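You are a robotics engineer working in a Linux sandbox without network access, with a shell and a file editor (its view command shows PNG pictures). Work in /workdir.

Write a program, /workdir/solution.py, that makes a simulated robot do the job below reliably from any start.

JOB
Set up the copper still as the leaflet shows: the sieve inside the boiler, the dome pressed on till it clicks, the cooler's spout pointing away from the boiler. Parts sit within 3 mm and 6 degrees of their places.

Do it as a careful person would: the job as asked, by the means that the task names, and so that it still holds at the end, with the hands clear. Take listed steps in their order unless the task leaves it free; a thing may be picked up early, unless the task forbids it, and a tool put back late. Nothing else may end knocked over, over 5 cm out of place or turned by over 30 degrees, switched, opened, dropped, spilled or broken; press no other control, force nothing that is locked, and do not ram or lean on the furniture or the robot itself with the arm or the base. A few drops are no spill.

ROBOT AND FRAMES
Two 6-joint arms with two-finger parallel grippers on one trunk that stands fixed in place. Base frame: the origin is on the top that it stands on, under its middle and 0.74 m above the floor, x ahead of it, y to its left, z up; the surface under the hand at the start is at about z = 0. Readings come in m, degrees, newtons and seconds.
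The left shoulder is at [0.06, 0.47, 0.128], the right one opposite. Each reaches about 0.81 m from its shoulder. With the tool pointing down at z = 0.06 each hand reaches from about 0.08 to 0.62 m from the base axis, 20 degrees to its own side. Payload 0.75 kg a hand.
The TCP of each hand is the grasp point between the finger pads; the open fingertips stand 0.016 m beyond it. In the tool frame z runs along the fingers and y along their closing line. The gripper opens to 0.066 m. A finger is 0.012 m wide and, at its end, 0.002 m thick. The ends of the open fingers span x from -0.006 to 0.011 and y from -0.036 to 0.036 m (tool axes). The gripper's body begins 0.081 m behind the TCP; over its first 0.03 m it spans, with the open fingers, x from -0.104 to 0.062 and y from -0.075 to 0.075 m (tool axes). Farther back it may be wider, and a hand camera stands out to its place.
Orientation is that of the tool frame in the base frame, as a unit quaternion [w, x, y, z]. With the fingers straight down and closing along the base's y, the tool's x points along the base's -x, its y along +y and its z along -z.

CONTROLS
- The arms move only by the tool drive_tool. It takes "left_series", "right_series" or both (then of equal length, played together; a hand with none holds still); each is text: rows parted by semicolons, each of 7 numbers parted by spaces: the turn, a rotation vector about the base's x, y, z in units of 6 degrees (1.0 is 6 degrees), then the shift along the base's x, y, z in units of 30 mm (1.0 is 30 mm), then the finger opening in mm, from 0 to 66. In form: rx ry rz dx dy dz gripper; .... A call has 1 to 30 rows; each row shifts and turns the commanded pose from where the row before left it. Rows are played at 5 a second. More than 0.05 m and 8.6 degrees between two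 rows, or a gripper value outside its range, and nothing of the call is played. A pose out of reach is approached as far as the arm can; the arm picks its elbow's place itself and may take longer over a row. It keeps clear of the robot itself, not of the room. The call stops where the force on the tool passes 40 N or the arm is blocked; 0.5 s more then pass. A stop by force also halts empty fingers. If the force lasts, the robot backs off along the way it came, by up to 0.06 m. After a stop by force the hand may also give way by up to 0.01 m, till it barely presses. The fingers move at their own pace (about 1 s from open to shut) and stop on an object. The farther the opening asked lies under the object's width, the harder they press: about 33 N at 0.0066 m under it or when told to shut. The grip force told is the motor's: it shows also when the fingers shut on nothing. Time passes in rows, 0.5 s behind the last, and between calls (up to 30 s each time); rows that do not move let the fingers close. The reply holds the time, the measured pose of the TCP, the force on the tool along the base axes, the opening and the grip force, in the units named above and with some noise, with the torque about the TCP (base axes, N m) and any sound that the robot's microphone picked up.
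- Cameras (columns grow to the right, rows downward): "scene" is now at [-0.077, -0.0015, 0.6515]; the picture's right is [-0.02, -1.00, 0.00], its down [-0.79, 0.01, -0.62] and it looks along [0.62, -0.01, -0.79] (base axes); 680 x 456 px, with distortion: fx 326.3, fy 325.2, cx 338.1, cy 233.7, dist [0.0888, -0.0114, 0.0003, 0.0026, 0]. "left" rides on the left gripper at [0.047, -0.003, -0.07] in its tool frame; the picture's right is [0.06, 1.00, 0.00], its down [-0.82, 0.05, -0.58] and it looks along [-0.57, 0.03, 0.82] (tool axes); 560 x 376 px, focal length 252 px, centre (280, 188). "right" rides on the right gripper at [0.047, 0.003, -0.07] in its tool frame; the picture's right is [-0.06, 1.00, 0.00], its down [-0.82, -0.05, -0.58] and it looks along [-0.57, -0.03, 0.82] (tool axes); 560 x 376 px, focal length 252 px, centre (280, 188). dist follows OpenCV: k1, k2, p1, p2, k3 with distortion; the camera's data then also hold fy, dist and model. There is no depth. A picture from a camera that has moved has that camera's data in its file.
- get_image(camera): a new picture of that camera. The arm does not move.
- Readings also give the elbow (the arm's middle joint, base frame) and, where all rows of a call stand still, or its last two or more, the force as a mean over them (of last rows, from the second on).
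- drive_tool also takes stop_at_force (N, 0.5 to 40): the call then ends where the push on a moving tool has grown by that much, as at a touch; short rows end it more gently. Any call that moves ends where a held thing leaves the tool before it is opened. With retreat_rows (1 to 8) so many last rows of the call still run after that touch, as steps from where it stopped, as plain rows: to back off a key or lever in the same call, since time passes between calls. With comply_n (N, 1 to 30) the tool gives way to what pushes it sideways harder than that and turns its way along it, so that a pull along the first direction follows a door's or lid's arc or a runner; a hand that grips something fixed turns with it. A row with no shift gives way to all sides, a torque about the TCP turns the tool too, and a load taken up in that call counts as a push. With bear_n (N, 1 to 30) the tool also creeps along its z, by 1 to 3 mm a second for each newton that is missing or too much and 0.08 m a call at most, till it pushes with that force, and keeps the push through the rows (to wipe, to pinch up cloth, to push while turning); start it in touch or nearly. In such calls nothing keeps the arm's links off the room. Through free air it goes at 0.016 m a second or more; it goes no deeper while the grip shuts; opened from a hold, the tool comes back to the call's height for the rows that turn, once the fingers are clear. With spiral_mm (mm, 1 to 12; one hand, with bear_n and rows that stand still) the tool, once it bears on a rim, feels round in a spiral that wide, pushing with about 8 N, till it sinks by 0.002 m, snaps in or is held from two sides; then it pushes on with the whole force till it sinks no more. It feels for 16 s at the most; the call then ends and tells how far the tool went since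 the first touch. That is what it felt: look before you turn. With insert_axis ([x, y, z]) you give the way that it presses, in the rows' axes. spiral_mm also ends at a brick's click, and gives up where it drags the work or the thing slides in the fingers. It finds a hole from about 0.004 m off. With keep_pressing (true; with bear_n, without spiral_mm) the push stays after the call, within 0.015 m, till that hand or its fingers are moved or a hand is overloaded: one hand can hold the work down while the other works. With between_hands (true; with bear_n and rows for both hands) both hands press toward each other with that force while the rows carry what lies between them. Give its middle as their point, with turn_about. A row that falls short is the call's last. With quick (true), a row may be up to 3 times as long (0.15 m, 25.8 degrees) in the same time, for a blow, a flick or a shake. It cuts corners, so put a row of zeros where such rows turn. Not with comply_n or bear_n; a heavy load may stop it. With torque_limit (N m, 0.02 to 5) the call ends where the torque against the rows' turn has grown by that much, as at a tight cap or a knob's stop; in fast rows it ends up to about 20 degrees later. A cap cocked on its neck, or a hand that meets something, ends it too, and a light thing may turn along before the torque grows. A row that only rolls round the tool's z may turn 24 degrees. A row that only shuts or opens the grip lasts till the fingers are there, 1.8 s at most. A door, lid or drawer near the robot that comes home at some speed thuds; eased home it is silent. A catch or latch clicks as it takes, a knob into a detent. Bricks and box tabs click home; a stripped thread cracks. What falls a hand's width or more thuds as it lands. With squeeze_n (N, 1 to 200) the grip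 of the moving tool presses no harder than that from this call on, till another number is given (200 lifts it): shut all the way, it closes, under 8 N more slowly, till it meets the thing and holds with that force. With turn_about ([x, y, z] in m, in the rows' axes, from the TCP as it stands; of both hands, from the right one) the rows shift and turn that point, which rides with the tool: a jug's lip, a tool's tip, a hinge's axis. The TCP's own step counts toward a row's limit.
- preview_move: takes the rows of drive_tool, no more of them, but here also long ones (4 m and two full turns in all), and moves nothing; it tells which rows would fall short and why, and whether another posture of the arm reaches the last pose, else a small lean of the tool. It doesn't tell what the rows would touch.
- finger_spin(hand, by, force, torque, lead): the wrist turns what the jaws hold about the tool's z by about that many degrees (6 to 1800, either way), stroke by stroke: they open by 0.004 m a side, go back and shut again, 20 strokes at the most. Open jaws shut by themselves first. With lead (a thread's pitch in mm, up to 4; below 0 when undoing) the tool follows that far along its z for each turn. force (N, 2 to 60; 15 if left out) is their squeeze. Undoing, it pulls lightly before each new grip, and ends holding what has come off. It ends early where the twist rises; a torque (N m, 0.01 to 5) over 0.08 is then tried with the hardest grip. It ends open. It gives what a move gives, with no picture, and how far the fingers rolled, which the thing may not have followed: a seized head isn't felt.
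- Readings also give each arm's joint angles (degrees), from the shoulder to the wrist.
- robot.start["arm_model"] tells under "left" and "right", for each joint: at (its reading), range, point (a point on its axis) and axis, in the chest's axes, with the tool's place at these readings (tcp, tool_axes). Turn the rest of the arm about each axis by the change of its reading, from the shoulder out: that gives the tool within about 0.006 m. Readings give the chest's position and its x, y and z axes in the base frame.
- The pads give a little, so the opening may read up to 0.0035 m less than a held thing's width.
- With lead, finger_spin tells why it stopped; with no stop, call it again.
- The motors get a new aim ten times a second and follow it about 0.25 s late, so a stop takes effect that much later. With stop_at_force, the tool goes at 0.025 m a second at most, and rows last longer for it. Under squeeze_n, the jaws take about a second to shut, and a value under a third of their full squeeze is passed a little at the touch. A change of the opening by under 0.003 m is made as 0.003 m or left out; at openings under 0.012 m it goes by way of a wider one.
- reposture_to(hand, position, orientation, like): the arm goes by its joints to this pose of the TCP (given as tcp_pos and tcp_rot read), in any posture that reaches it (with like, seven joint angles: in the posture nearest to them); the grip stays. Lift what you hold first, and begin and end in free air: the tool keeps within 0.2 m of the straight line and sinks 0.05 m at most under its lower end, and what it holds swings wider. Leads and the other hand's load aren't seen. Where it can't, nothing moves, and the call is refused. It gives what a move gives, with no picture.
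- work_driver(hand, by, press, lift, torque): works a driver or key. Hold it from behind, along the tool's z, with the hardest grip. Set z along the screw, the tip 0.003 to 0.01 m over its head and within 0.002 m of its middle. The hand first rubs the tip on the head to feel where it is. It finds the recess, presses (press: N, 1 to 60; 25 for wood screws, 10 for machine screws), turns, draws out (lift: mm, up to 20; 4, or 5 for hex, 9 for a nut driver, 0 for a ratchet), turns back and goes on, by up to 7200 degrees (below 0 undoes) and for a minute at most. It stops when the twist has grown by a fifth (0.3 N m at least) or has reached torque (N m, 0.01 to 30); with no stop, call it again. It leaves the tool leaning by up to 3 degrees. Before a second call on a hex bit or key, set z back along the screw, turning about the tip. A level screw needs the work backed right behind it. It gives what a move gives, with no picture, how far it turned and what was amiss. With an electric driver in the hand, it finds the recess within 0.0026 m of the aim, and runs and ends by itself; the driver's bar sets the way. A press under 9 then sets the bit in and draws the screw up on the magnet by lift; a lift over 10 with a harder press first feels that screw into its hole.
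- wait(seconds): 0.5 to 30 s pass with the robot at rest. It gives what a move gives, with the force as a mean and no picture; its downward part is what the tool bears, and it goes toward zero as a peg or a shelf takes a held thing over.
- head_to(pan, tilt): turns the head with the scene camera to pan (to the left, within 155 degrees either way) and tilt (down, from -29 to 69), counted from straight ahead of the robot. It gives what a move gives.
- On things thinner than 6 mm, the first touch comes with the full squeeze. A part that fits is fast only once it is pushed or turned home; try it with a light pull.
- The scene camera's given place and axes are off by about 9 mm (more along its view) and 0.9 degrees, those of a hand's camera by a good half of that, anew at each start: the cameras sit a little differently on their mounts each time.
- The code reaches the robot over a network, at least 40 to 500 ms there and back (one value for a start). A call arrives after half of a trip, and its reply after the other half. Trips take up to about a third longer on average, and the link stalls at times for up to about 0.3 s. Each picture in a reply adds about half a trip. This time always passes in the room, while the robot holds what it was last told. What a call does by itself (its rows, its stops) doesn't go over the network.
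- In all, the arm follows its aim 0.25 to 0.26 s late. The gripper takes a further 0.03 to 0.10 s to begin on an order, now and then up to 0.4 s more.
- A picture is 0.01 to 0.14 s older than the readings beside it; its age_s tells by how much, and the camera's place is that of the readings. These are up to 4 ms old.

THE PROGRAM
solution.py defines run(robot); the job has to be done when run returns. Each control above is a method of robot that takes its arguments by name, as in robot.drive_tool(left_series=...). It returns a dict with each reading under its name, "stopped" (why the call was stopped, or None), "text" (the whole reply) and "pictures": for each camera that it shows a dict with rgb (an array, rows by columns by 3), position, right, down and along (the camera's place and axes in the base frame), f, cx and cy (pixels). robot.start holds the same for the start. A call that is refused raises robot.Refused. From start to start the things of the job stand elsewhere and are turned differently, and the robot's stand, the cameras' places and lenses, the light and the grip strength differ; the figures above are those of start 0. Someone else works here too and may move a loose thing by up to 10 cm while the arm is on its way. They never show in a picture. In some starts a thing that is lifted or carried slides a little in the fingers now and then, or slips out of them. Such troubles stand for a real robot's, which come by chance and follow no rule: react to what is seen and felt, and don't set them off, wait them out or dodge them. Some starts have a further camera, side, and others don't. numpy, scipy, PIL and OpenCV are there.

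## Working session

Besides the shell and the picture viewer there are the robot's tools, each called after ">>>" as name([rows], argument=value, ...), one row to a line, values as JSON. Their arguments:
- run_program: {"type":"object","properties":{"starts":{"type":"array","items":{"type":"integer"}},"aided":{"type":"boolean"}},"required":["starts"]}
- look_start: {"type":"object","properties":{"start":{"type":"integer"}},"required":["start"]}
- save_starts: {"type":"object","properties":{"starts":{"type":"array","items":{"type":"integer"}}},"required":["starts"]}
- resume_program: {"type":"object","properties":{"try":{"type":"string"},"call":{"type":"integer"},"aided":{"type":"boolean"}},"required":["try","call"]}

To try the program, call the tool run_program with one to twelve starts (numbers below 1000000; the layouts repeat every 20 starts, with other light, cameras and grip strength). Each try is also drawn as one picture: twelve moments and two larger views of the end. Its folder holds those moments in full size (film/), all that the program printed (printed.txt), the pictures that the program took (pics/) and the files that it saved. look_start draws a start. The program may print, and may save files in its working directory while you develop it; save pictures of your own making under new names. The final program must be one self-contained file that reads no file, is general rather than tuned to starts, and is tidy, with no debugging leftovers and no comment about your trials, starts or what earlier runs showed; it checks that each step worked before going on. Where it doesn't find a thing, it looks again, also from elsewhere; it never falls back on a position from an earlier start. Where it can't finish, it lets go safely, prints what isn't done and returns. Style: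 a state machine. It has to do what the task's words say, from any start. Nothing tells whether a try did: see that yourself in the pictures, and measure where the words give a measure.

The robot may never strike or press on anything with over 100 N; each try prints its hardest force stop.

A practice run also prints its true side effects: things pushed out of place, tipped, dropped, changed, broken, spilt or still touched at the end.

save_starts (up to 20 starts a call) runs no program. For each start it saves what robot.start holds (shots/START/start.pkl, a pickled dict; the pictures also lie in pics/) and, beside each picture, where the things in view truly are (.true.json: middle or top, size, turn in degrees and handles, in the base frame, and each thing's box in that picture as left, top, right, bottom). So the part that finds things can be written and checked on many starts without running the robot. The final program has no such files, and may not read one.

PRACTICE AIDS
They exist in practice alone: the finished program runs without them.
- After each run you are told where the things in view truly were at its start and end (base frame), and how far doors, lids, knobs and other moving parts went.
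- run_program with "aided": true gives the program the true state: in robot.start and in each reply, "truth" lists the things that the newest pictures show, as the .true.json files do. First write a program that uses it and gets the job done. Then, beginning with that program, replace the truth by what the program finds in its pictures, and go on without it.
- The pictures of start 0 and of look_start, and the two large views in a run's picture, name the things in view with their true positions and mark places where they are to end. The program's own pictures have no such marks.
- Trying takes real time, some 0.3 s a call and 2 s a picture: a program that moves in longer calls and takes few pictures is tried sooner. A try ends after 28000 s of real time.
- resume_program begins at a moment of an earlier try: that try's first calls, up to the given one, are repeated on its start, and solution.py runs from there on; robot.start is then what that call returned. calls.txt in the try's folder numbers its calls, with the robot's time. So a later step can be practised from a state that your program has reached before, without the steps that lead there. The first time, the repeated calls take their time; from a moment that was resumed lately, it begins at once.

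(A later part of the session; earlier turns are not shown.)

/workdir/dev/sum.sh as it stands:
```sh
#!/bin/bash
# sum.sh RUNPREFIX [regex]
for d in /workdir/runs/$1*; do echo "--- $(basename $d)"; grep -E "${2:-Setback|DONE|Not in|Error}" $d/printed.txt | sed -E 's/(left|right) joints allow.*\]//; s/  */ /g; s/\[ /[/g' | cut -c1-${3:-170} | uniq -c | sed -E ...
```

>>> run_program(starts=[304,305,308,314,316,325])

```text
start 304: the program ran to its end; ended at 1057 s after 568 calls; force stops 0; side effects: none; picture: runs/020_start304/film.png
truly, at the start (base frame, m): still base middle [0.382, 0.104, 0.035], turned -13.0 degrees; spirit burner middle [0.124, 0.051, 0.018], turned -3.0 degrees; iron trivet middle [0.34, 0.28, 0.025], turned -58.0 degrees; copper boiler middle [0.52, 0.268, 0.038], turned -85.0 degrees; herb sieve middle [0.154, 0.311, 0.024], turned 10.0 degrees; copper cooler middle [0.282, -0.43, 0.042], turned -105.0 degrees; swan neck pipe middle [0.36, -0.149, 0.065], turned -94.0 degrees; still thermometer middle [0.203, -0.399, 0.014], turned -165.0 degrees; copper dome middle [0.18, -0.069, 0.03], turned -55.0 degrees; pipe rest middle [0.36, -0.149, 0.037], turned -94.0 degrees; small wooden stand middle [0.269, -0.261, 0.014], turned -90.0 degrees; leaflet middle [0.559, -0.336, 0.133], turned -94.0 degrees
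truly, at the end (base frame, m): still base middle [0.382, 0.104, 0.035], turned -13.0 degrees; iron trivet middle [0.314, 0.119, 0.043], turned -103.0 degrees; copper boiler middle [0.314, 0.119, 0.101], turned -110.0 degrees; copper cooler middle [0.48, 0.082, 0.104], turned -11.0 degrees; swan neck pipe middle [0.39, 0.103, 0.183], turned -13.0 degrees; still thermometer middle [0.314, 0.119, 0.233], turned 23.0 degrees; copper dome middle [0.314, 0.119, 0.161], turned -40.0 degrees; leaflet middle [0.559, -0.336, 0.133], turned -94.0 degrees; small wooden stand middle [0.269, -0.261, 0.014], turned -90.0 degrees

start 305: the program ran to its end; ended at 1051 s after 511 calls; force stops 0; side effects: none; picture: runs/020_start305/film.png
truly, at the start (base frame, m): still base middle [0.503, 0.224, 0.035], turned 23.0 degrees; spirit burner middle [0.474, 0.563, 0.018], turned 154.0 degrees; iron trivet middle [0.275, 0.554, 0.025], turned 55.0 degrees; copper boiler middle [0.226, 0.206, 0.038], turned -87.0 degrees; herb sieve middle [0.235, 0.313, 0.024], turned -19.0 degrees; copper cooler middle [0.142, -0.102, 0.042], turned 77.0 degrees; swan neck pipe middle [0.434, -0.041, 0.065], turned -97.0 degrees; still thermometer middle [0.522, -0.004, 0.014], turned -103.0 degrees; copper dome middle [0.417, -0.274, 0.03], turned 163.0 degrees; pipe rest middle [0.434, -0.041, 0.037], turned -97.0 degrees; small wooden stand middle [0.319, -0.161, 0.014], turned -90.0 degrees; leaflet middle [0.653, -0.147, 0.133], turned -90.0 degrees
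truly, at the end (base frame, m): still base middle [0.503, 0.224, 0.035], turned 23.0 degrees; spirit burner middle [0.439, 0.198, 0.036], turned 103.0 degrees; iron trivet middle [0.439, 0.197, 0.043], turned 23.0 degrees; copper boiler middle [0.439, 0.198, 0.101], turned -59.0 degrees; copper cooler middle [0.595, 0.262, 0.104], turned 22.0 degrees; swan neck pipe middle [0.511, 0.227, 0.183], turned 23.0 degrees; still thermometer middle [0.439, 0.197, 0.233], turned -95.0 degrees; copper dome middle [0.439, 0.198, 0.161], turned -105.0 degrees; small wooden stand middle [0.319, -0.161, 0.014], turned -90.0 degrees

start 308: the program ran to its end; ended at 957 s after 518 calls; force stops 0; side effects: none; picture: runs/020_start308/film.png
truly, at the start (base frame, m): still base middle [0.393, 0.068, 0.035], turned -83.0 degrees; spirit burner middle [0.213, 0.101, 0.018], turned 6.0 degrees; iron trivet middle [0.237, 0.214, 0.025], turned 7.0 degrees; copper boiler middle [0.527, 0.392, 0.038], turned -138.0 degrees; herb sieve middle [0.333, 0.276, 0.024], turned 11.0 degrees; copper cooler middle [0.319, -0.373, 0.042], turned 18.0 degrees; swan neck pipe middle [0.445, -0.196, 0.065], turned -88.0 degrees; still thermometer middle [0.269, -0.253, 0.014], turned 95.0 degrees; copper dome middle [0.217, -0.166, 0.03], turned -108.0 degrees; small wooden stand middle [0.319, -0.211, 0.014], turned -90.0 degrees; pipe rest middle [0.445, -0.196, 0.037], turned -88.0 degrees; leaflet middle [0.649, -0.175, 0.133], turned -98.0 degrees
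truly, at the end (base frame, m): still base middle [0.393, 0.067, 0.035], turned -83.0 degrees; spirit burner middle [0.385, 0.137, 0.036], turned 112.0 degrees; iron trivet middle [0.385, 0.136, 0.043], turned 7.0 degrees; copper boiler middle [0.385, 0.136, 0.101], turned -165.0 degrees; copper cooler middle [0.405, -0.032, 0.104], turned -83.0 degrees; swan neck pipe middle [0.394, 0.059, 0.183], turned -84.0 degrees; still thermometer middle [0.385, 0.136, 0.233], turned 14.0 degrees; copper dome middle [0.385, 0.136, 0.161], turned -67.0 degrees; small wooden stand middle [0.319, -0.211, 0.014], turned -90.0 degrees

start 314: the program ran to its end; ended at 1017 s after 488 calls; force stops 0; side effects: none; picture: runs/020_start314/film.png
truly, at the start (base frame, m): still base middle [0.24, -0.084, 0.035], turned 170.0 degrees; spirit burner middle [0.442, -0.002, 0.018], turned -17.0 degrees; iron trivet middle [0.51, 0.251, 0.025], turned 10.0 degrees; copper boiler middle [0.456, 0.104, 0.038], turned -98.0 degrees; herb sieve middle [0.213, 0.313, 0.024], turned -152.0 degrees; copper cooler middle [0.183, -0.321, 0.042], turned 91.0 degrees; swan neck pipe middle [0.393, -0.33, 0.065], turned -77.0 degrees; still thermometer middle [0.454, -0.179, 0.014], turned -42.0 degrees; copper dome middle [0.199, -0.232, 0.03], turned 89.0 degrees; small wooden stand middle [0.269, -0.311, 0.014], turned -90.0 degrees; pipe rest middle [0.393, -0.33, 0.037], turned -77.0 degrees; leaflet middle [0.629, -0.191, 0.133], turned -91.0 degrees
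truly, at the end (base frame, m): still base middle [0.24, -0.084, 0.035], turned 170.0 degrees; iron trivet middle [0.308, -0.097, 0.043], turned -10.0 degrees; copper boiler middle [0.308, -0.098, 0.101], turned -108.0 degrees; copper cooler middle [0.141, -0.066, 0.104], turned 171.0 degrees; swan neck pipe middle [0.232, -0.083, 0.183], turned 169.0 degrees; still thermometer middle [0.308, -0.098, 0.233], turned -20.0 degrees; copper dome middle [0.308, -0.098, 0.161], turned 76.0 degrees; small wooden stand middle [0.269, -0.311, 0.014], turned -90.0 degrees; pipe rest middle [0.393, -0.329, 0.037], turned -77.0 degrees

start 316: the program ran to its end; ended at 891 s after 503 calls; force stops 0; side effects: none; picture: runs/020_start316/film.png
truly, at the start (base frame, m): still base middle [0.268, 0.14, 0.035], turned 81.0 degrees; spirit burner middle [0.503, 0.069, 0.018], turned 137.0 degrees; iron trivet middle [0.368, 0.414, 0.025], turned 55.0 degrees; copper boiler middle [0.498, 0.249, 0.038], turned -170.0 degrees; herb sieve middle [0.075, 0.294, 0.024], turned 115.0 degrees; copper cooler middle [0.282, -0.432, 0.042], turned 19.0 degrees; swan neck pipe middle [0.397, -0.219, 0.065], turned -70.0 degrees; still thermometer middle [0.21, -0.239, 0.014], turned -115.0 degrees; copper dome middle [0.117, -0.124, 0.03], turned 61.0 degrees; small wooden stand middle [0.269, -0.261, 0.014], turned -90.0 degrees; leaflet middle [0.577, -0.236, 0.133], turned -89.0 degrees; pipe rest middle [0.397, -0.219, 0.037], turned -70.0 degrees
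truly, at the end (base frame, m): still base middle [0.268, 0.14, 0.035], turned 81.0 degrees; iron trivet middle [0.256, 0.072, 0.043], turned -9.0 degrees; copper boiler middle [0.256, 0.071, 0.101], turned 152.0 degrees; copper cooler middle [0.284, 0.238, 0.104], turned 80.0 degrees; swan neck pipe middle [0.269, 0.147, 0.183], turned 80.0 degrees; still thermometer middle [0.256, 0.07, 0.233], turned 136.0 degrees; copper dome middle [0.256, 0.071, 0.161], turned 95.0 degrees; small wooden stand middle [0.269, -0.261, 0.014], turned -90.0 degrees; pipe rest middle [0.397, -0.219, 0.037], turned -70.0 degrees; leaflet middle [0.577, -0.236, 0.133], turned -89.0 degrees

start 325: the program ran to its end; ended at 942 s after 517 calls; force stops 0; side effects: none; picture: runs/020_start325/film.png
truly, at the start (base frame, m): still base middle [0.503, 0.224, 0.035], turned 23.0 degrees; spirit burner middle [0.474, 0.563, 0.018], turned 154.0 degrees; iron trivet middle [0.275, 0.554, 0.025], turned 55.0 degrees; copper boiler middle [0.226, 0.206, 0.038], turned -87.0 degrees; herb sieve middle [0.235, 0.313, 0.024], turned -19.0 degrees; copper cooler middle [0.142, -0.102, 0.042], turned 77.0 degrees; swan neck pipe middle [0.434, -0.041, 0.065], turned -97.0 degrees; still thermometer middle [0.522, -0.004, 0.014], turned -103.0 degrees; copper dome middle [0.417, -0.274, 0.03], turned 163.0 degrees; pipe rest middle [0.434, -0.041, 0.037], turned -97.0 degrees; small wooden stand middle [0.319, -0.161, 0.014], turned -90.0 degrees; leaflet middle [0.653, -0.147, 0.133], turned -90.0 degrees
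truly, at the end (base frame, m): still base middle [0.503, 0.224, 0.035], turned 23.0 degrees; spirit burner middle [0.439, 0.198, 0.036], turned 124.0 degrees; iron trivet middle [0.439, 0.198, 0.043], turned 23.0 degrees; copper boiler middle [0.438, 0.198, 0.101], turned -61.0 degrees; copper cooler middle [0.594, 0.263, 0.104], turned 24.0 degrees; swan neck pipe middle [0.51, 0.227, 0.183], turned 23.0 degrees; still thermometer middle [0.439, 0.198, 0.233], turned -84.0 degrees; copper dome middle [0.438, 0.198, 0.161], turned -97.0 degrees; small wooden stand middle [0.319, -0.161, 0.014], turned -90.0 degrees
```

```bash
cd /workdir && ls runs && dev/sum.sh 020 'Setback|DONE|Not in|Error|Neither|Trace|MB' 190 20
```

```text
002_start1
003_start1
004_start1
004_start21
005_start13
005_start17
005_start19
005_start26
005_start3
005_start35
005_start7
005_start9
006_start3
007_start0
008_start0
009_start0
010_start0
011_start3
012_start2
012_start3
012_start4
013_start2
013_start3
013_start4
014_start0
014_start1
014_start10
014_start5
014_start6
014_start8
015_start11
015_start12
015_start14
015_start15
015_start16
015_start18
016_start13
016_start18
016_start2
016_start4
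016_start7
016_start9
017_start101
017_start103
017_start104
017_start106
017_start107
017_start110
017_start113
017_start117
017_start119
018_start12
018_start15
018_start3
018_start4
018_start7
018_start9
019_start200
019_start202
019_start203
019_start204
019_start205
019_start208
019_start213
019_start218
020_start304
020_start305
020_start308
020_start314
020_start316
020_start325
--- 020_start304
== clear_view None #2 cpu0 MB110 
== survey None #9 cpu0 MB110 
== calibrate None #10 cpu22 MB193 
== survey None #41 cpu33 MB248 
== choose None #45 cpu35 MB248 
== approach burner #45 cpu35 MB278 left tilt0 cost1.4
== grasp burner #67 cpu36 MB278 
== bring burner #70 cpu36 MB278 
== insert burner #77 cpu37 MB278 
== release burner #91 cpu37 MB278 
== check burner #95 cpu37 MB278 
== survey burner #97 cpu38 MB278 
== choose burner #100 cpu38 MB278 
== approach trivet #100 cpu38 MB278 left tilt0 cost0.9
== grasp trivet #111 cpu38 MB278 
== bring trivet #114 cpu39 MB278 
== insert trivet #122 cpu40 MB278 
== release trivet #137 cpu41 MB278 
== check trivet #141 cpu41 MB278 
== survey trivet #143 cpu41 MB278 
--- 020_start305
== clear_view None #2 cpu0 MB111 
== survey None #9 cpu0 MB111 
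== calibrate None #10 cpu23 MB191 
== survey None #44 cpu32 MB244 
== choose None #45 cpu32 MB244 
== approach burner #45 cpu33 MB287 left tilt0 cost1.4
== grasp burner #55 cpu33 MB287 
== bring burner #58 cpu33 MB287 
== insert burner #65 cpu34 MB287 
== release burner #77 cpu35 MB287 
== check burner #81 cpu35 MB287 
== survey burner #83 cpu35 MB287 
== choose burner #86 cpu35 MB287 
== approach trivet #86 cpu35 MB287 left tilt0 cost0.9
== grasp trivet #99 cpu36 MB287 
== bring trivet #102 cpu36 MB287 
== insert trivet #110 cpu37 MB287 
== release trivet #128 cpu37 MB287 
== check trivet #132 cpu37 MB287 
== survey trivet #134 cpu38 MB287 
--- 020_start308
== clear_view None #2 cpu0 MB111 
== survey None #9 cpu0 MB111 
== calibrate None #10 cpu19 MB191 
== survey None #41 cpu28 MB252 
== choose None #42 cpu28 MB252 
== approach burner #42 cpu29 MB281 left tilt0 cost1.4
== grasp burner #60 cpu29 MB281 
== bring burner #63 cpu29 MB281 
Setback: the left arm was stopped: stopped in row 3 (left hand): the held thing left the tool; the commanded pose is now the measured one
== recover burner #64 cpu29 MB281 
== survey burner #67 cpu29 MB281 
== choose burner #76 cpu34 MB281 
== approach burner #76 cpu35 MB281 left tilt0 cost1.6
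== grasp burner #94 cpu35 MB281 
== bring burner #97 cpu35 MB281 
== insert burner #105 cpu36 MB281 
== release burner #120 cpu37 MB281 
== check burner #124 cpu37 MB281 
== survey burner #126 cpu37 MB281 
== choose burner #130 cpu37 MB281 
--- 020_start314
== clear_view None #2 cpu0 MB111 
== survey None #9 cpu0 MB111 
== calibrate None #10 cpu22 MB192 
== survey None #42 cpu33 MB249 
== choose None #43 cpu34 MB249 
== approach burner #43 cpu34 MB287 right tilt25 cost2.9
== grasp burner #56 cpu34 MB287 
== bring burner #59 cpu35 MB287 
== insert burner #66 cpu36 MB287 
== release burner #81 cpu37 MB287 
== check burner #85 cpu37 MB287 
== survey burner #87 cpu37 MB287 
== choose burner #90 cpu37 MB287 
== approach trivet #90 cpu38 MB287 left tilt25 cost1.5
== grasp trivet #102 cpu38 MB287 
== bring trivet #105 cpu38 MB287 
== insert trivet #114 cpu39 MB287 
== release trivet #127 cpu40 MB287 
== check trivet #131 cpu40 MB287 
== survey trivet #133 cpu40 MB287 
--- 020_start316
== clear_view None #2 cpu0 MB110 
== survey None #9 cpu0 MB110 
== calibrate None #10 cpu20 MB192 
== survey None #43 cpu29 MB253 
== choose None #44 cpu29 MB253 
== approach burner #44 cpu30 MB291 left tilt12 cost2.5
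== grasp burner #60 cpu30 MB291 
== bring burner #63 cpu30 MB291 
== insert burner #71 cpu31 MB291 
== release burner #85 cpu32 MB291 
== check burner #89 cpu32 MB291 
== survey burner #91 cpu32 MB291 
== choose burner #94 cpu32 MB291 
== approach trivet #94 cpu32 MB291 left tilt0 cost0.9
== grasp trivet #105 cpu33 MB291 
== bring trivet #108 cpu33 MB291 
== insert trivet #116 cpu34 MB291 
== release trivet #133 cpu35 MB291 
== check trivet #137 cpu35 MB291 
== survey trivet #139 cpu35 MB291 
--- 020_start325
== clear_view None #2 cpu0 MB110 
== survey None #9 cpu0 MB110 
== calibrate None #10 cpu19 MB193 
== survey None #44 cpu27 MB246 
== choose None #45 cpu27 MB246 
== approach burner #45 cpu27 MB284 left tilt0 cost1.4
== grasp burner #63 cpu28 MB284 
== bring burner #66 cpu28 MB284 
== insert burner #73 cpu29 MB284 
== release burner #85 cpu29 MB284 
== check burner #89 cpu29 MB284 
== survey burner #91 cpu30 MB284 
== choose burner #94 cpu30 MB284 
== approach trivet #94 cpu30 MB284 left tilt0 cost0.9
== grasp trivet #106 cpu30 MB284 
== bring trivet #109 cpu30 MB284 
== insert trivet #117 cpu31 MB284 
== release trivet #129 cpu32 MB284 
== check trivet #133 cpu32 MB284 
== survey trivet #135 cpu33 MB284 
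```

```bash
cd /workdir && cat dev/build.py && python dev/build.py final && wc -l solution.py && awk 'length>120' solution.py | wc -l && grep -n -i -E 'DEV|debug|log\(|print\(|open\(|truth|start [0-9]|trial' solution.py | head -30
```

```text
import glob,sys
s=''.join(open(f).read() for f in sorted(glob.glob('/workdir/src/*.py')))
if 'final' not in sys.argv:
    s+="\nSTATES='clear_view survey calibrate choose approach grasp bring insert press release check recover finish'\n"
    for x in sys.argv[1:]: s+=open(f'/workdir/dev/x_{x}.py').read()
    s+=open('/workdir/dev/tail.py').read()
compile(s,'solution.py','exec'); open('/workdir/solution.py','w').write(s); print(len(s.split('\n')),'lines')
2118 lines
2117 solution.py
0
111:    """The covariance of a frame's step, from deviations in mm and degrees (one for all axes, or three)."""
561:    logs = np.log(rgb + np.float32(6))
562:    return np.stack([np.log(rgb.mean(axis=-1) + 6), logs[..., 0] - logs[..., 1], logs[..., 1] - logs[..., 2]], -1)
1095:    def adopt_best(self, trials):
1096:        """Of some trials, each a score, a belief and its fits, takes over the best one and returns its fits."""
1097:        _, belief, fits = max(trials, key=lambda trial: trial[0])
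1103:        eye, trials = self.frame(camera + " camera"), []
1108:            trial = copy.deepcopy(self)
1109:            fits = {name: trial.measure(picture, camera, name) for name in shown[first:] + shown[:first]}
1110:            trials.append((sum(ramp(found.quality, 0.4, 0.7) for found in fits.values()), trial, fits))
1111:            if trials[-1][0] > 0.6 * sum(found.length >= SHORTEST for found in fits.values()):
1113:        fits = self.adopt_best(trials)
1119:        trials = []
1121:            trial = copy.deepcopy(self)
1122:            trial.loosen(name, slack * bool(trials))
1123:            fits = {camera: trial.measure(pictures[camera], camera, name, leniency=LENIENT) for camera in order}
1124:            if not trials:
1127:            trials.append((score - 0.04 - 8 / sum(weights) if trials else max(score, GOOD_FIT), trial, fits))
1128:            if trials[0][0] > 0.84 or sum(weights) < 2 * SHORTEST:
1130:        return max(found.quality for found in self.adopt_best(trials).values())
1805:                print(f"Setback: {setback}")
1854:            print(f"Neither hand can take the {self.part} as it lies.")
1970:        print("Not in place: " + ", ".join(left) + "." if left else "The still is set up.")
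```

```bash
cd /workdir; for d in runs/020_*; do echo "--- $d"; grep -E 'Setback|DONE|Not in|Error|Neither|Trace|set up' $d/printed.txt | cut -c1-190; grep -o 'MB[0-9]*' $d/printed.txt | tail -1; done; sed -n 1,130p solution.py
```

```text
--- runs/020_start304
Setback: the cooler did not sink into its place
The still is set up.
DONE ['burner', 'trivet', 'boiler', 'sieve', 'dome', 'cooler', 'pipe', 'thermometer'] {'cooler': 3} cpu70 MB 290
MB
--- runs/020_start305
The still is set up.
DONE ['burner', 'trivet', 'boiler', 'sieve', 'dome', 'cooler', 'pipe', 'thermometer'] {'dome': 2} cpu61 MB 287
MB
--- runs/020_start308
Setback: the left arm was stopped: stopped in row 3 (left hand): the held thing left the tool; the commanded pose is now the measured one
The still is set up.
DONE ['burner', 'trivet', 'boiler', 'sieve', 'dome', 'cooler', 'pipe', 'thermometer'] {'burner': 2} cpu59 MB 281
MB
--- runs/020_start314
Setback: the boiler is not where it was
The still is set up.
DONE ['burner', 'trivet', 'boiler', 'sieve', 'dome', 'cooler', 'pipe', 'thermometer'] {'boiler': 2} cpu63 MB 289
MB
--- runs/020_start316
The still is set up.
DONE ['burner', 'trivet', 'boiler', 'sieve', 'dome', 'cooler', 'pipe', 'thermometer'] {'cooler': 2} cpu60 MB 291
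MB
--- runs/020_start325
The still is set up.
DONE ['burner', 'trivet', 'boiler', 'sieve', 'dome', 'cooler', 'pipe', 'thermometer'] {'dome': 2} cpu56 MB 285
MB
"""Sets up the copper still with two arms, guided by the three cameras.

The parts' outlines are fitted to the edges in the pictures. One Kalman filter holds where
the parts are, how each held part sits in its hand, and how far arms and cameras are from
their readings. A state machine takes the parts through the leaflet's steps in order.

Lengths are in metres, except in the shape tables, which are in millimetres.
"""
import collections
import contextlib
import copy
import functools
import itertools
from typing import NamedTuple

import cv2
import numpy as np
from scipy.sparse.csgraph import dijkstra
from scipy.spatial import ConvexHull
from scipy.spatial.transform import Rotation

MM = 0.001
DEG = np.pi / 180
UP = np.array([0.0, 0.0, 1.0])
HANDS = ("left", "right")
OTHER = {"left": "right", "right": "left"}


# ---------------------------------------------------------------- poses

def unit(v):
    return v / np.maximum(np.linalg.norm(v, axis=-1, keepdims=True), 1e-12)


def norm(v):
    return float(np.linalg.norm(v))


def dot(a, b):
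    return np.einsum("...i,...i->...", a, b)


def wrap(angle):
    return (angle + np.pi) % (2 * np.pi) - np.pi


def rot(vector):
    return cv2.Rodrigues(np.asarray(vector, float))[0]


def rotvec(matrix):
    return Rotation.from_matrix(matrix[:3, :3]).as_rotvec()


def rot_y(a):
    c, s = np.cos(a), np.sin(a)
    return np.array([[c, 0, s], [0, 1, 0], [-s, 0, c]])


def rot_z(a):
    c, s = np.cos(a), np.sin(a)
    return np.array([[c, -s, 0], [s, c, 0], [0, 0, 1]])


def pose(position=(0, 0, 0), axes=None):
    result = np.eye(4)
    result[:3, 3] = position
    if axes is not None:
        result[:3, :3] = axes
    return result


def inverse(frame):
    return pose(-frame[:3, :3].T @ frame[:3, 3], frame[:3, :3].T)


def carry(frame, points):
    return np.asarray(points) @ frame[:3, :3].T + frame[:3, 3]


def shifted(frame, shift):
    return pose(frame[:3, 3] + shift, frame[:3, :3])


def nudged(frame, step):
    """The frame shifted by step[:3] and turned about its own origin by step[3:]."""
    return pose(frame[:3, 3] + step[:3], rot(step[3:]) @ frame[:3, :3])


def between(start, end):
    """The step for which nudged(start, step) is end."""
    return np.r_[end[:3, 3] - start[:3, 3], rotvec(end[:3, :3] @ start[:3, :3].T)]


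def lever(arm):
    """Maps the step of a frame to the step of a frame fixed to it, `arm` away."""
    result = np.eye(6)
    result[:3, 3:] = [[0, arm[2], -arm[1]], [-arm[2], 0, arm[0]], [arm[1], -arm[0], 0]]
    return result


def heading(frame):
    return float(np.arctan2(frame[1, 0], frame[0, 0]))


def lean(frame):
    return float(np.arccos(np.clip(frame[2, 2], -1, 1)))


def doubts(shift, turn):
    """The covariance of a frame's step, from deviations in mm and degrees (one for all axes, or three)."""
    return np.diag(np.r_[np.broadcast_to(shift, 3) * MM, np.broadcast_to(turn, 3) * DEG] ** 2)


def spin_doubt(frame, turn):
    """The covariance of a frame's step if it may have turned about its own z by so many degrees."""
    step = np.r_[0, 0, 0, frame[:3, 2] * turn * DEG]
    return np.outer(step, step)


# ---------------------------------------------------------------- solids

TABLE, WOOD, IRON, COPPER, BRASS, STEEL, WHITE, ROBOT = range(8)
PLAIN, CREASE, ONE_SIDED, UNSEEN = range(4)     # an edge shows as a border; always; from its first face; never
SKIN = 0.4 * MM     # solids are this much thinner to a ray, so that none hides its own outline


def spread(length, pitch=1.0):
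    """Evenly spaced shares of a length."""
    count = max(1, int(length / pitch + 0.37))
```

```bash
cd /workdir && sed -n 1770,2117p solution.py
```

```text
            frames += [found.frame for found in search(view, shape, stances, FALLEN_DOUBT, place, 0.15)[:5]]
        fits = [fit_views(views, shape, frame, 4 * FALLEN_DOUBT) for frame in frames if views]
        fits = [found for found in fits if found.quality > 0.62 and found.length > 100
                and shape.lowest(found.frame) > -3 * MM and self.is_vacant(name, found.frame)]
        if not fits:
            self.lose(name)
            return
        frame = max(fits, key=lambda found: np.sqrt(found.length) * (found.quality - GOOD_FIT)).frame
        if name not in PERIODS:
            frame = frame @ pose(axes=rot_z(np.arctan2(frame[2, 1], frame[2, 0])))
        self.found(name, shifted(frame, max(0, -shape.lowest(frame)) * UP), doubts(1, 2))
        self.fallen.discard(name)


# ---------------------------------------------------------------- the job

MOST_TRIES = 10     # with one part
MOST_SETBACKS = 4   # within one try


class Job:
    """The state machine. Each state is a method that returns the next state; a setback leads to `recover`."""

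    def __init__(self, robot):
        self.rig = Rig(robot)
        self.belief, self.lookout = self.rig.belief, Lookout(self.rig)
        self.done, self.tries, self.setbacks, self.calibrated = [], collections.Counter(), 0, False
        self.part, self.move, self.way_back, self.helper = None, None, None, None

    def run(self):
        state = self.clear_view
        while state:
            try:
                state = state()
            except (Setback, self.rig.robot.Refused) as setback:
                print(f"Setback: {setback}")
                self.belief.shunned.append({hand: self.belief.angles(hand) for hand in HANDS})
                self.setbacks += 1
                state = self.recover if self.setbacks <= MOST_SETBACKS else self.finish

    # ---- states

    def clear_view(self):
        """Raises both arms and swings them out of the head camera's view."""
        for hand in HANDS:
            posture = self.belief.angles(hand)
            raised = posture + np.array([0, -20, 10, 0, 0, 0]) * DEG
            for goal in (raised, np.r_[posture[0], PARKED[1:]], PARKED):
                self.rig.follow(hand, [goal], BRISK)
        self.rig.turn_head(0, 55)
        return self.survey

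    def survey(self):
        """Brings the belief up to date; what isn't seen is looked for from other places."""
        lookout, free = self.lookout, [hand for hand in HANDS if not self.belief.held(hand)]
        for hand in sorted(free, key=lambda hand: hand != self.helper):
            lookout.park(hand)
        for name in lookout.fallen.intersection(self.belief.things()) - lookout.missing:
            lookout.inspect(name, free)
        lookout.scan()
        if not self.calibrated and len(lookout.loose()) > 3:
            return self.calibrate
        lookout.comb(free)
        return self.choose

    def calibrate(self):
        self.lookout.calibrate()
        self.calibrated = True
        return self.survey

    def choose(self):
        """Takes up the leaflet's next step and plans a move for it."""
        self.part = next((part for part in SEATS if part not in self.done), None)
        self.tries[self.part] += 1
        self.setbacks = 0
        if self.part is None or self.tries[self.part] > MOST_TRIES:
            return self.finish
        if {"base", self.part} & (self.lookout.missing | self.lookout.fallen):
            self.lookout.fallen |= {self.part} & self.lookout.missing
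            return self.survey
        if self.holding():
            return self.bring
        self.move = plan_move(self.belief, self.part)
        if self.move is None:
            print(f"Neither hand can take the {self.part} as it lies.")
            self.lookout.fallen.add(self.part)
            self.tries[self.part] += 3
            return self.survey
        return self.approach

    def approach(self):
        """Brings the open fingers round the part, measuring it anew on the way."""
        belief, rig, part, hand = self.belief, self.rig, self.part, self.move.hand
        rig.grip[hand] = clear_opening(part)
        rig.travel(Space(belief, hand), belief.solve(hand, backed(self.at_part(), 0.05, 0.04)))
        self.spot()
        for back in (0.03, 0.015):
            rig.reach(hand, backed(self.at_part(), back), 2 * GENTLE)
            self.spot()
        self.close_in(0.015)
        self.close_in(0)
        self.spot()
        self.close_in(0)
        return self.grasp

    def grasp(self):
        """Shuts the fingers, checks by their gap that they hold the part, and lifts it."""
        belief, rig, part, hand = self.belief, self.rig, self.part, self.move.hand
        source = seat_at(belief, part, belief.frame(part))
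        self.way_back = self.move._replace(goal=belief.frame(part), seat=source)
        rig.set_fingers(hand, 0.0)
        if not -3.5 * MM < belief.opening[hand] - HOLDS[part].width * MM < 3 * MM or belief.opening[hand] < MM:
            raise Setback(f"the fingers did not close on the {part}")
        belief.loosen(part, doubts((1, 1, 0.2), 1))
        belief.attach(part, hand)
        rig.load[hand] = HOLDS[part].weight
        rig.shift(hand, (LIFT + source.depth * MM) * UP)
        self.lookout.look([hand], part)
        return self.bring

    def bring(self):
        """Carries the part over its seat, where both hands' cameras measure it."""
        self.move = plan_move(self.belief, self.part) or self.way_back
        self.hover()
        self.call_helper()
        self.watch()
        self.rig.reach(self.move.hand, self.over_goal(0.009))
        self.watch()
        return self.insert

    def insert(self):
        """Lowers the part till the cameras show it in its seat."""
        self.rig.heard_click = False
        self.lower(2.5 * MM)
        self.watch()
        for turn in (2, 2, 2.5, 3):
            self.lower(-np.inf)
            self.rig.load[self.move.hand] = 0
            self.look()
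            if self.clicks() and (self.rig.heard_click or self.sits(height=5.5 * MM)):
                return self.press
            if self.sits(turn=turn * DEG):
                return self.release
            self.bear(0)
        raise Setback(f"the {self.part} did not sink into its place")

    def press(self):
        """Pushes the dome down ever harder till the click is heard."""
        for force in range(8, 34, 3):
            if not self.rig.heard_click:
                self.bear(force)
        if not self.rig.heard_click:
            raise Setback(f"the {self.part} did not click")
        return self.release

    def release(self):
        self.bear(0)
        self.belief.attach(self.part, "base" if self.move.seat is SEATS[self.part] else None)
        self.belief.loosen(self.part, doubts(1.5, 2))
        self.let_go()
        return self.check

    def check(self):
        """Makes sure that the part stayed in its place when it was let go."""
        seated = self.move.seat is SEATS[self.part]
        if seated and HOLDS[self.part].play:
            self.lookout.visit_thing(self.move.hand, self.part, [])
        quality = self.look()[self.part]
        if self.move.seat is LYING or quality < FAINT_FIT:
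            self.lookout.drop(self.part)
        elif seated:
            if not self.sits() and not self.clicks():
                raise Setback(f"the {self.part} does not sit in its place")
            self.done.append(self.part)
            self.belief.shunned.clear()
        return self.survey

    def recover(self):
        """Takes the hand out of touch after a setback, with the part if it still has it."""
        belief, part = self.belief, self.part
        self.lookout.unsettle()
        if self.holding() and belief.opening[self.move.hand] < 0.4 * HOLDS[part].width * MM:
            self.lookout.drop(part)
        if self.holding() and self.clicks() and self.rig.heard_click:
            return self.release
        if self.holding():
            self.rig.load[self.move.hand] = HOLDS[part].weight
            self.bear(0)
            self.withdraw((0, LIFT))
        elif self.move:
            self.let_go()
        return self.survey

    def finish(self):
        """Sets down what is still held, clears the hands and tells what isn't done."""
        steps = [self.take_back, self.set_down, self.release] if self.holding() else []
        for step in steps + [functools.partial(self.lookout.park, hand) for hand in HANDS]:
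            with contextlib.suppress(Setback, self.rig.robot.Refused):
                step()
        left = [part for part in SEATS if part not in self.done]
        print("Not in place: " + ", ".join(left) + "." if left else "The still is set up.")

    # ---- taking a part

    def holding(self):
        return self.move is not None and self.belief.held(self.move.hand) is not None

    def at_part(self):
        return self.belief.frame(self.part) @ self.move.grip

    def spot(self):
        self.belief.loosen(self.part, doubts((1, 1, 0), (0, 0, 0.5)))
        if self.lookout.look([self.move.hand], self.part)[self.part] < FAINT_FIT:
            self.lookout.lose(self.part)
            raise Setback(f"the {self.part} is not where it was")

    def close_in(self, back):
        """Centres the open fingers on the part, so far back from where they hold it."""
        hand, stalled = self.move.hand, 0.0
        for _ in range(10):
            tool, goal = self.belief.frame(hand), backed(self.at_part(), back)
            off, way = carry(goal, PINCH) - carry(tool, PINCH), tool[:3, 2]
            if norm(np.cross(off, way)) < 0.7 * MM and off @ way < MM:
                break
            if stalled > 6 * MM:
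                self.bear(0)
                break
            advance, twist = np.clip(0.8 * off @ way, 0, 5 * MM), 0.5 * between(tool, goal)[3:] @ way
            gone = self.rig.inch(hand, way, advance, carry(tool, PINCH), 0.8 * off, twist)
            stalled = 0 if gone > advance / 2 else stalled + advance - gone
        if max(norm(np.cross(off, way)), off @ way) > 4 * MM:
            raise Setback(f"the fingers did not get round the {self.part}")

    def let_go(self):
        hand = self.move.hand
        self.rig.load[hand] = 0
        self.rig.set_fingers(hand, max(self.rig.grip[hand], clear_opening(self.part)))
        self.withdraw((0.03, 0), (0.05, 0.04))

    def withdraw(self, *steps):
        """Takes a hand that is close to something so far back and up, as far as the arm reaches."""
        belief, hand = self.belief, self.move.hand
        if Space(belief, hand).clearance(belief.angles(hand)[None])[0] < ROOMY:
            for tool in [backed(belief.frame(hand), *step) for step in steps]:
                if np.isfinite(belief.solve(hand, tool)).all():
                    self.rig.reach(hand, tool)

    # ---- setting a part down

    def clicks(self):
        return self.move.seat is SEATS["dome"]

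    def goal(self):
        seat = self.move.seat
        if not seat.mates:
            return self.move.goal
        frames = seat_frame(self.belief, seat) @ around(seat.spins)
        return min(frames, key=lambda frame: norm(between(frame, self.move.goal)[3:]))

    def over_goal(self, height):
        """The tool frame that holds the part at a height over the rim of its seat."""
        return shifted(self.goal(), (self.move.seat.depth * MM + height) * UP) @ inverse(self.belief.local[self.part])

    def misfit(self):
        """The part's mating points, the way from each to its place, and the turn that is still wanted."""
        seat, frame, goal = self.move.seat, self.belief.frame(self.part), self.goal()
        points = np.array([own for _, _, own in seat.mates] or [ORIGIN]) * MM
        twist = wrap(heading(goal) - heading(frame)) * (0 < seat.spins < ANY)
        return carry(frame, points), carry(goal, points) - carry(frame, points), twist

    def sits(self, height=2.5 * MM, turn=4 * DEG):
        seat, (_, off, twist) = self.move.seat, self.misfit()
        near = np.linalg.norm(off[:, :2], axis=1).max() < 3 * MM and -off[:, 2].min() < height
        upright = lean(self.belief.frame(self.part)) < 6 * DEG
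        unsure = 2 * np.sqrt(self.belief.doubt_between(self.part, "base")[5, 5])
        return not seat.mates or near and upright and (seat.spins == ANY or abs(twist) + unsure < turn)

    def hover(self):
        hand = self.move.hand
        self.rig.travel(Space(self.belief, hand), self.belief.solve(hand, self.over_goal(LIFT)), STEADY)

    def call_helper(self):
        """Brings the other hand's camera to where it sees the part and its seat from the side."""
        belief, part, hand, other = self.belief, self.part, self.move.hand, OTHER[self.move.hand]
        low = self.over_goal(0)
        lowered = SHAPES[part], low @ belief.local[part]
        arm = belief.arm_bodies(hand, within_reach(hand, belief.solve(hand, low)))
        space = Space(belief, other, extra=[lowered, *arm])
        point = carry(self.goal(), SHAPES[part].middle * [0, 0, 0.6])
        postures = viewpoints(belief, other, point, (0.16, 0.2, 0.26, 0.34), (25, 40, 55))
        eyes = (belief.tool(other, postures) @ belief.local[other + " camera"])[:, :3, 3] - point
        costs = 8 * np.linalg.norm(eyes, axis=1) + 1.5 * (1 - (unit(eyes) @ low[:3, 1]) ** 2)
        costs -= 0.75 * HOLDS[part].play * unit(eyes) @ self.goal()[:3, 0]  # a spout is best aimed from its front
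        watched = [lowered] + [(SHAPES[name], belief.frame(name)) for name, _, _ in self.move.seat.mates]
        posture = best_view(space, postures, costs, watched)
        self.helper = "scene" if posture is None else other
        if posture is not None:
            self.rig.grip[other] = NEARLY_SHUT
            self.rig.travel(space, posture)

    def look(self):
        """Measures the part and what is to bear it, with both cameras."""
        return self.lookout.look((self.move.hand, self.helper), *carriers(self.move.seat), self.part)

    def watch(self):
        qualities = self.look()
        for name in (self.part, *(mate[0] for mate in self.move.seat.mates)):
            if qualities[name] < GOOD_FIT:
                if name in self.lookout.loose():
                    self.lookout.lose(name)
                raise Setback(f"the {name} is not where it was")

    def lower(self, height):
        """Lowers the part, keeping it in line with its seat, to a height over the rim or till it bears on something."""
        stalled, trims, depth = 0.0, 0, self.move.seat.depth * MM
        for _ in range(50):
            points, off, twist = self.misfit()
            over_rim, aside = -off[:, 2].max() - depth, np.linalg.norm(off[:, :2], axis=1).max()
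            if over_rim < height + MM or stalled > (3 * MM if over_rim + depth < 1.5 * MM else 7 * MM):
                return
            trimming = depth and 0 < over_rim < 3.5 * MM and aside > (0.7 + 0.05 * trims) * MM
            advance = 0 if trimming else 2 * MM
            gain = 0.55 if over_rim > 0 else 0.5 * ramp(aside, 0.7 * MM, 2.5 * MM)
            point, shift = points.mean(axis=0), gain * off.mean(axis=0)
            gone = self.rig.inch(self.move.hand, -UP, advance, point, shift, -0.55 * twist)
            trims += bool(trimming)
            stalled = 0 if gone > MM and over_rim + depth > -2 * MM else stalled + advance - min(gone, MM)
        raise Setback(f"the {self.part} did not come to rest")

    def bear(self, force):
        self.rig.push(self.move.hand, carry(self.belief.frame(self.move.hand), PINCH), -force * UP)

    def take_back(self):
        """Brings the part over where it came from; if there is no way there, it is to go straight down."""
        below = self.move._replace(goal=self.lookout.landing(self.part), seat=LYING)
        try:
            self.move = self.way_back
            self.hover()
        except Setback:
            self.move = below

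    def set_down(self):
        self.rig.reach(self.move.hand, self.over_goal(0.009))
        self.lower(-np.inf)


def run(robot):
    Job(robot).run()
```

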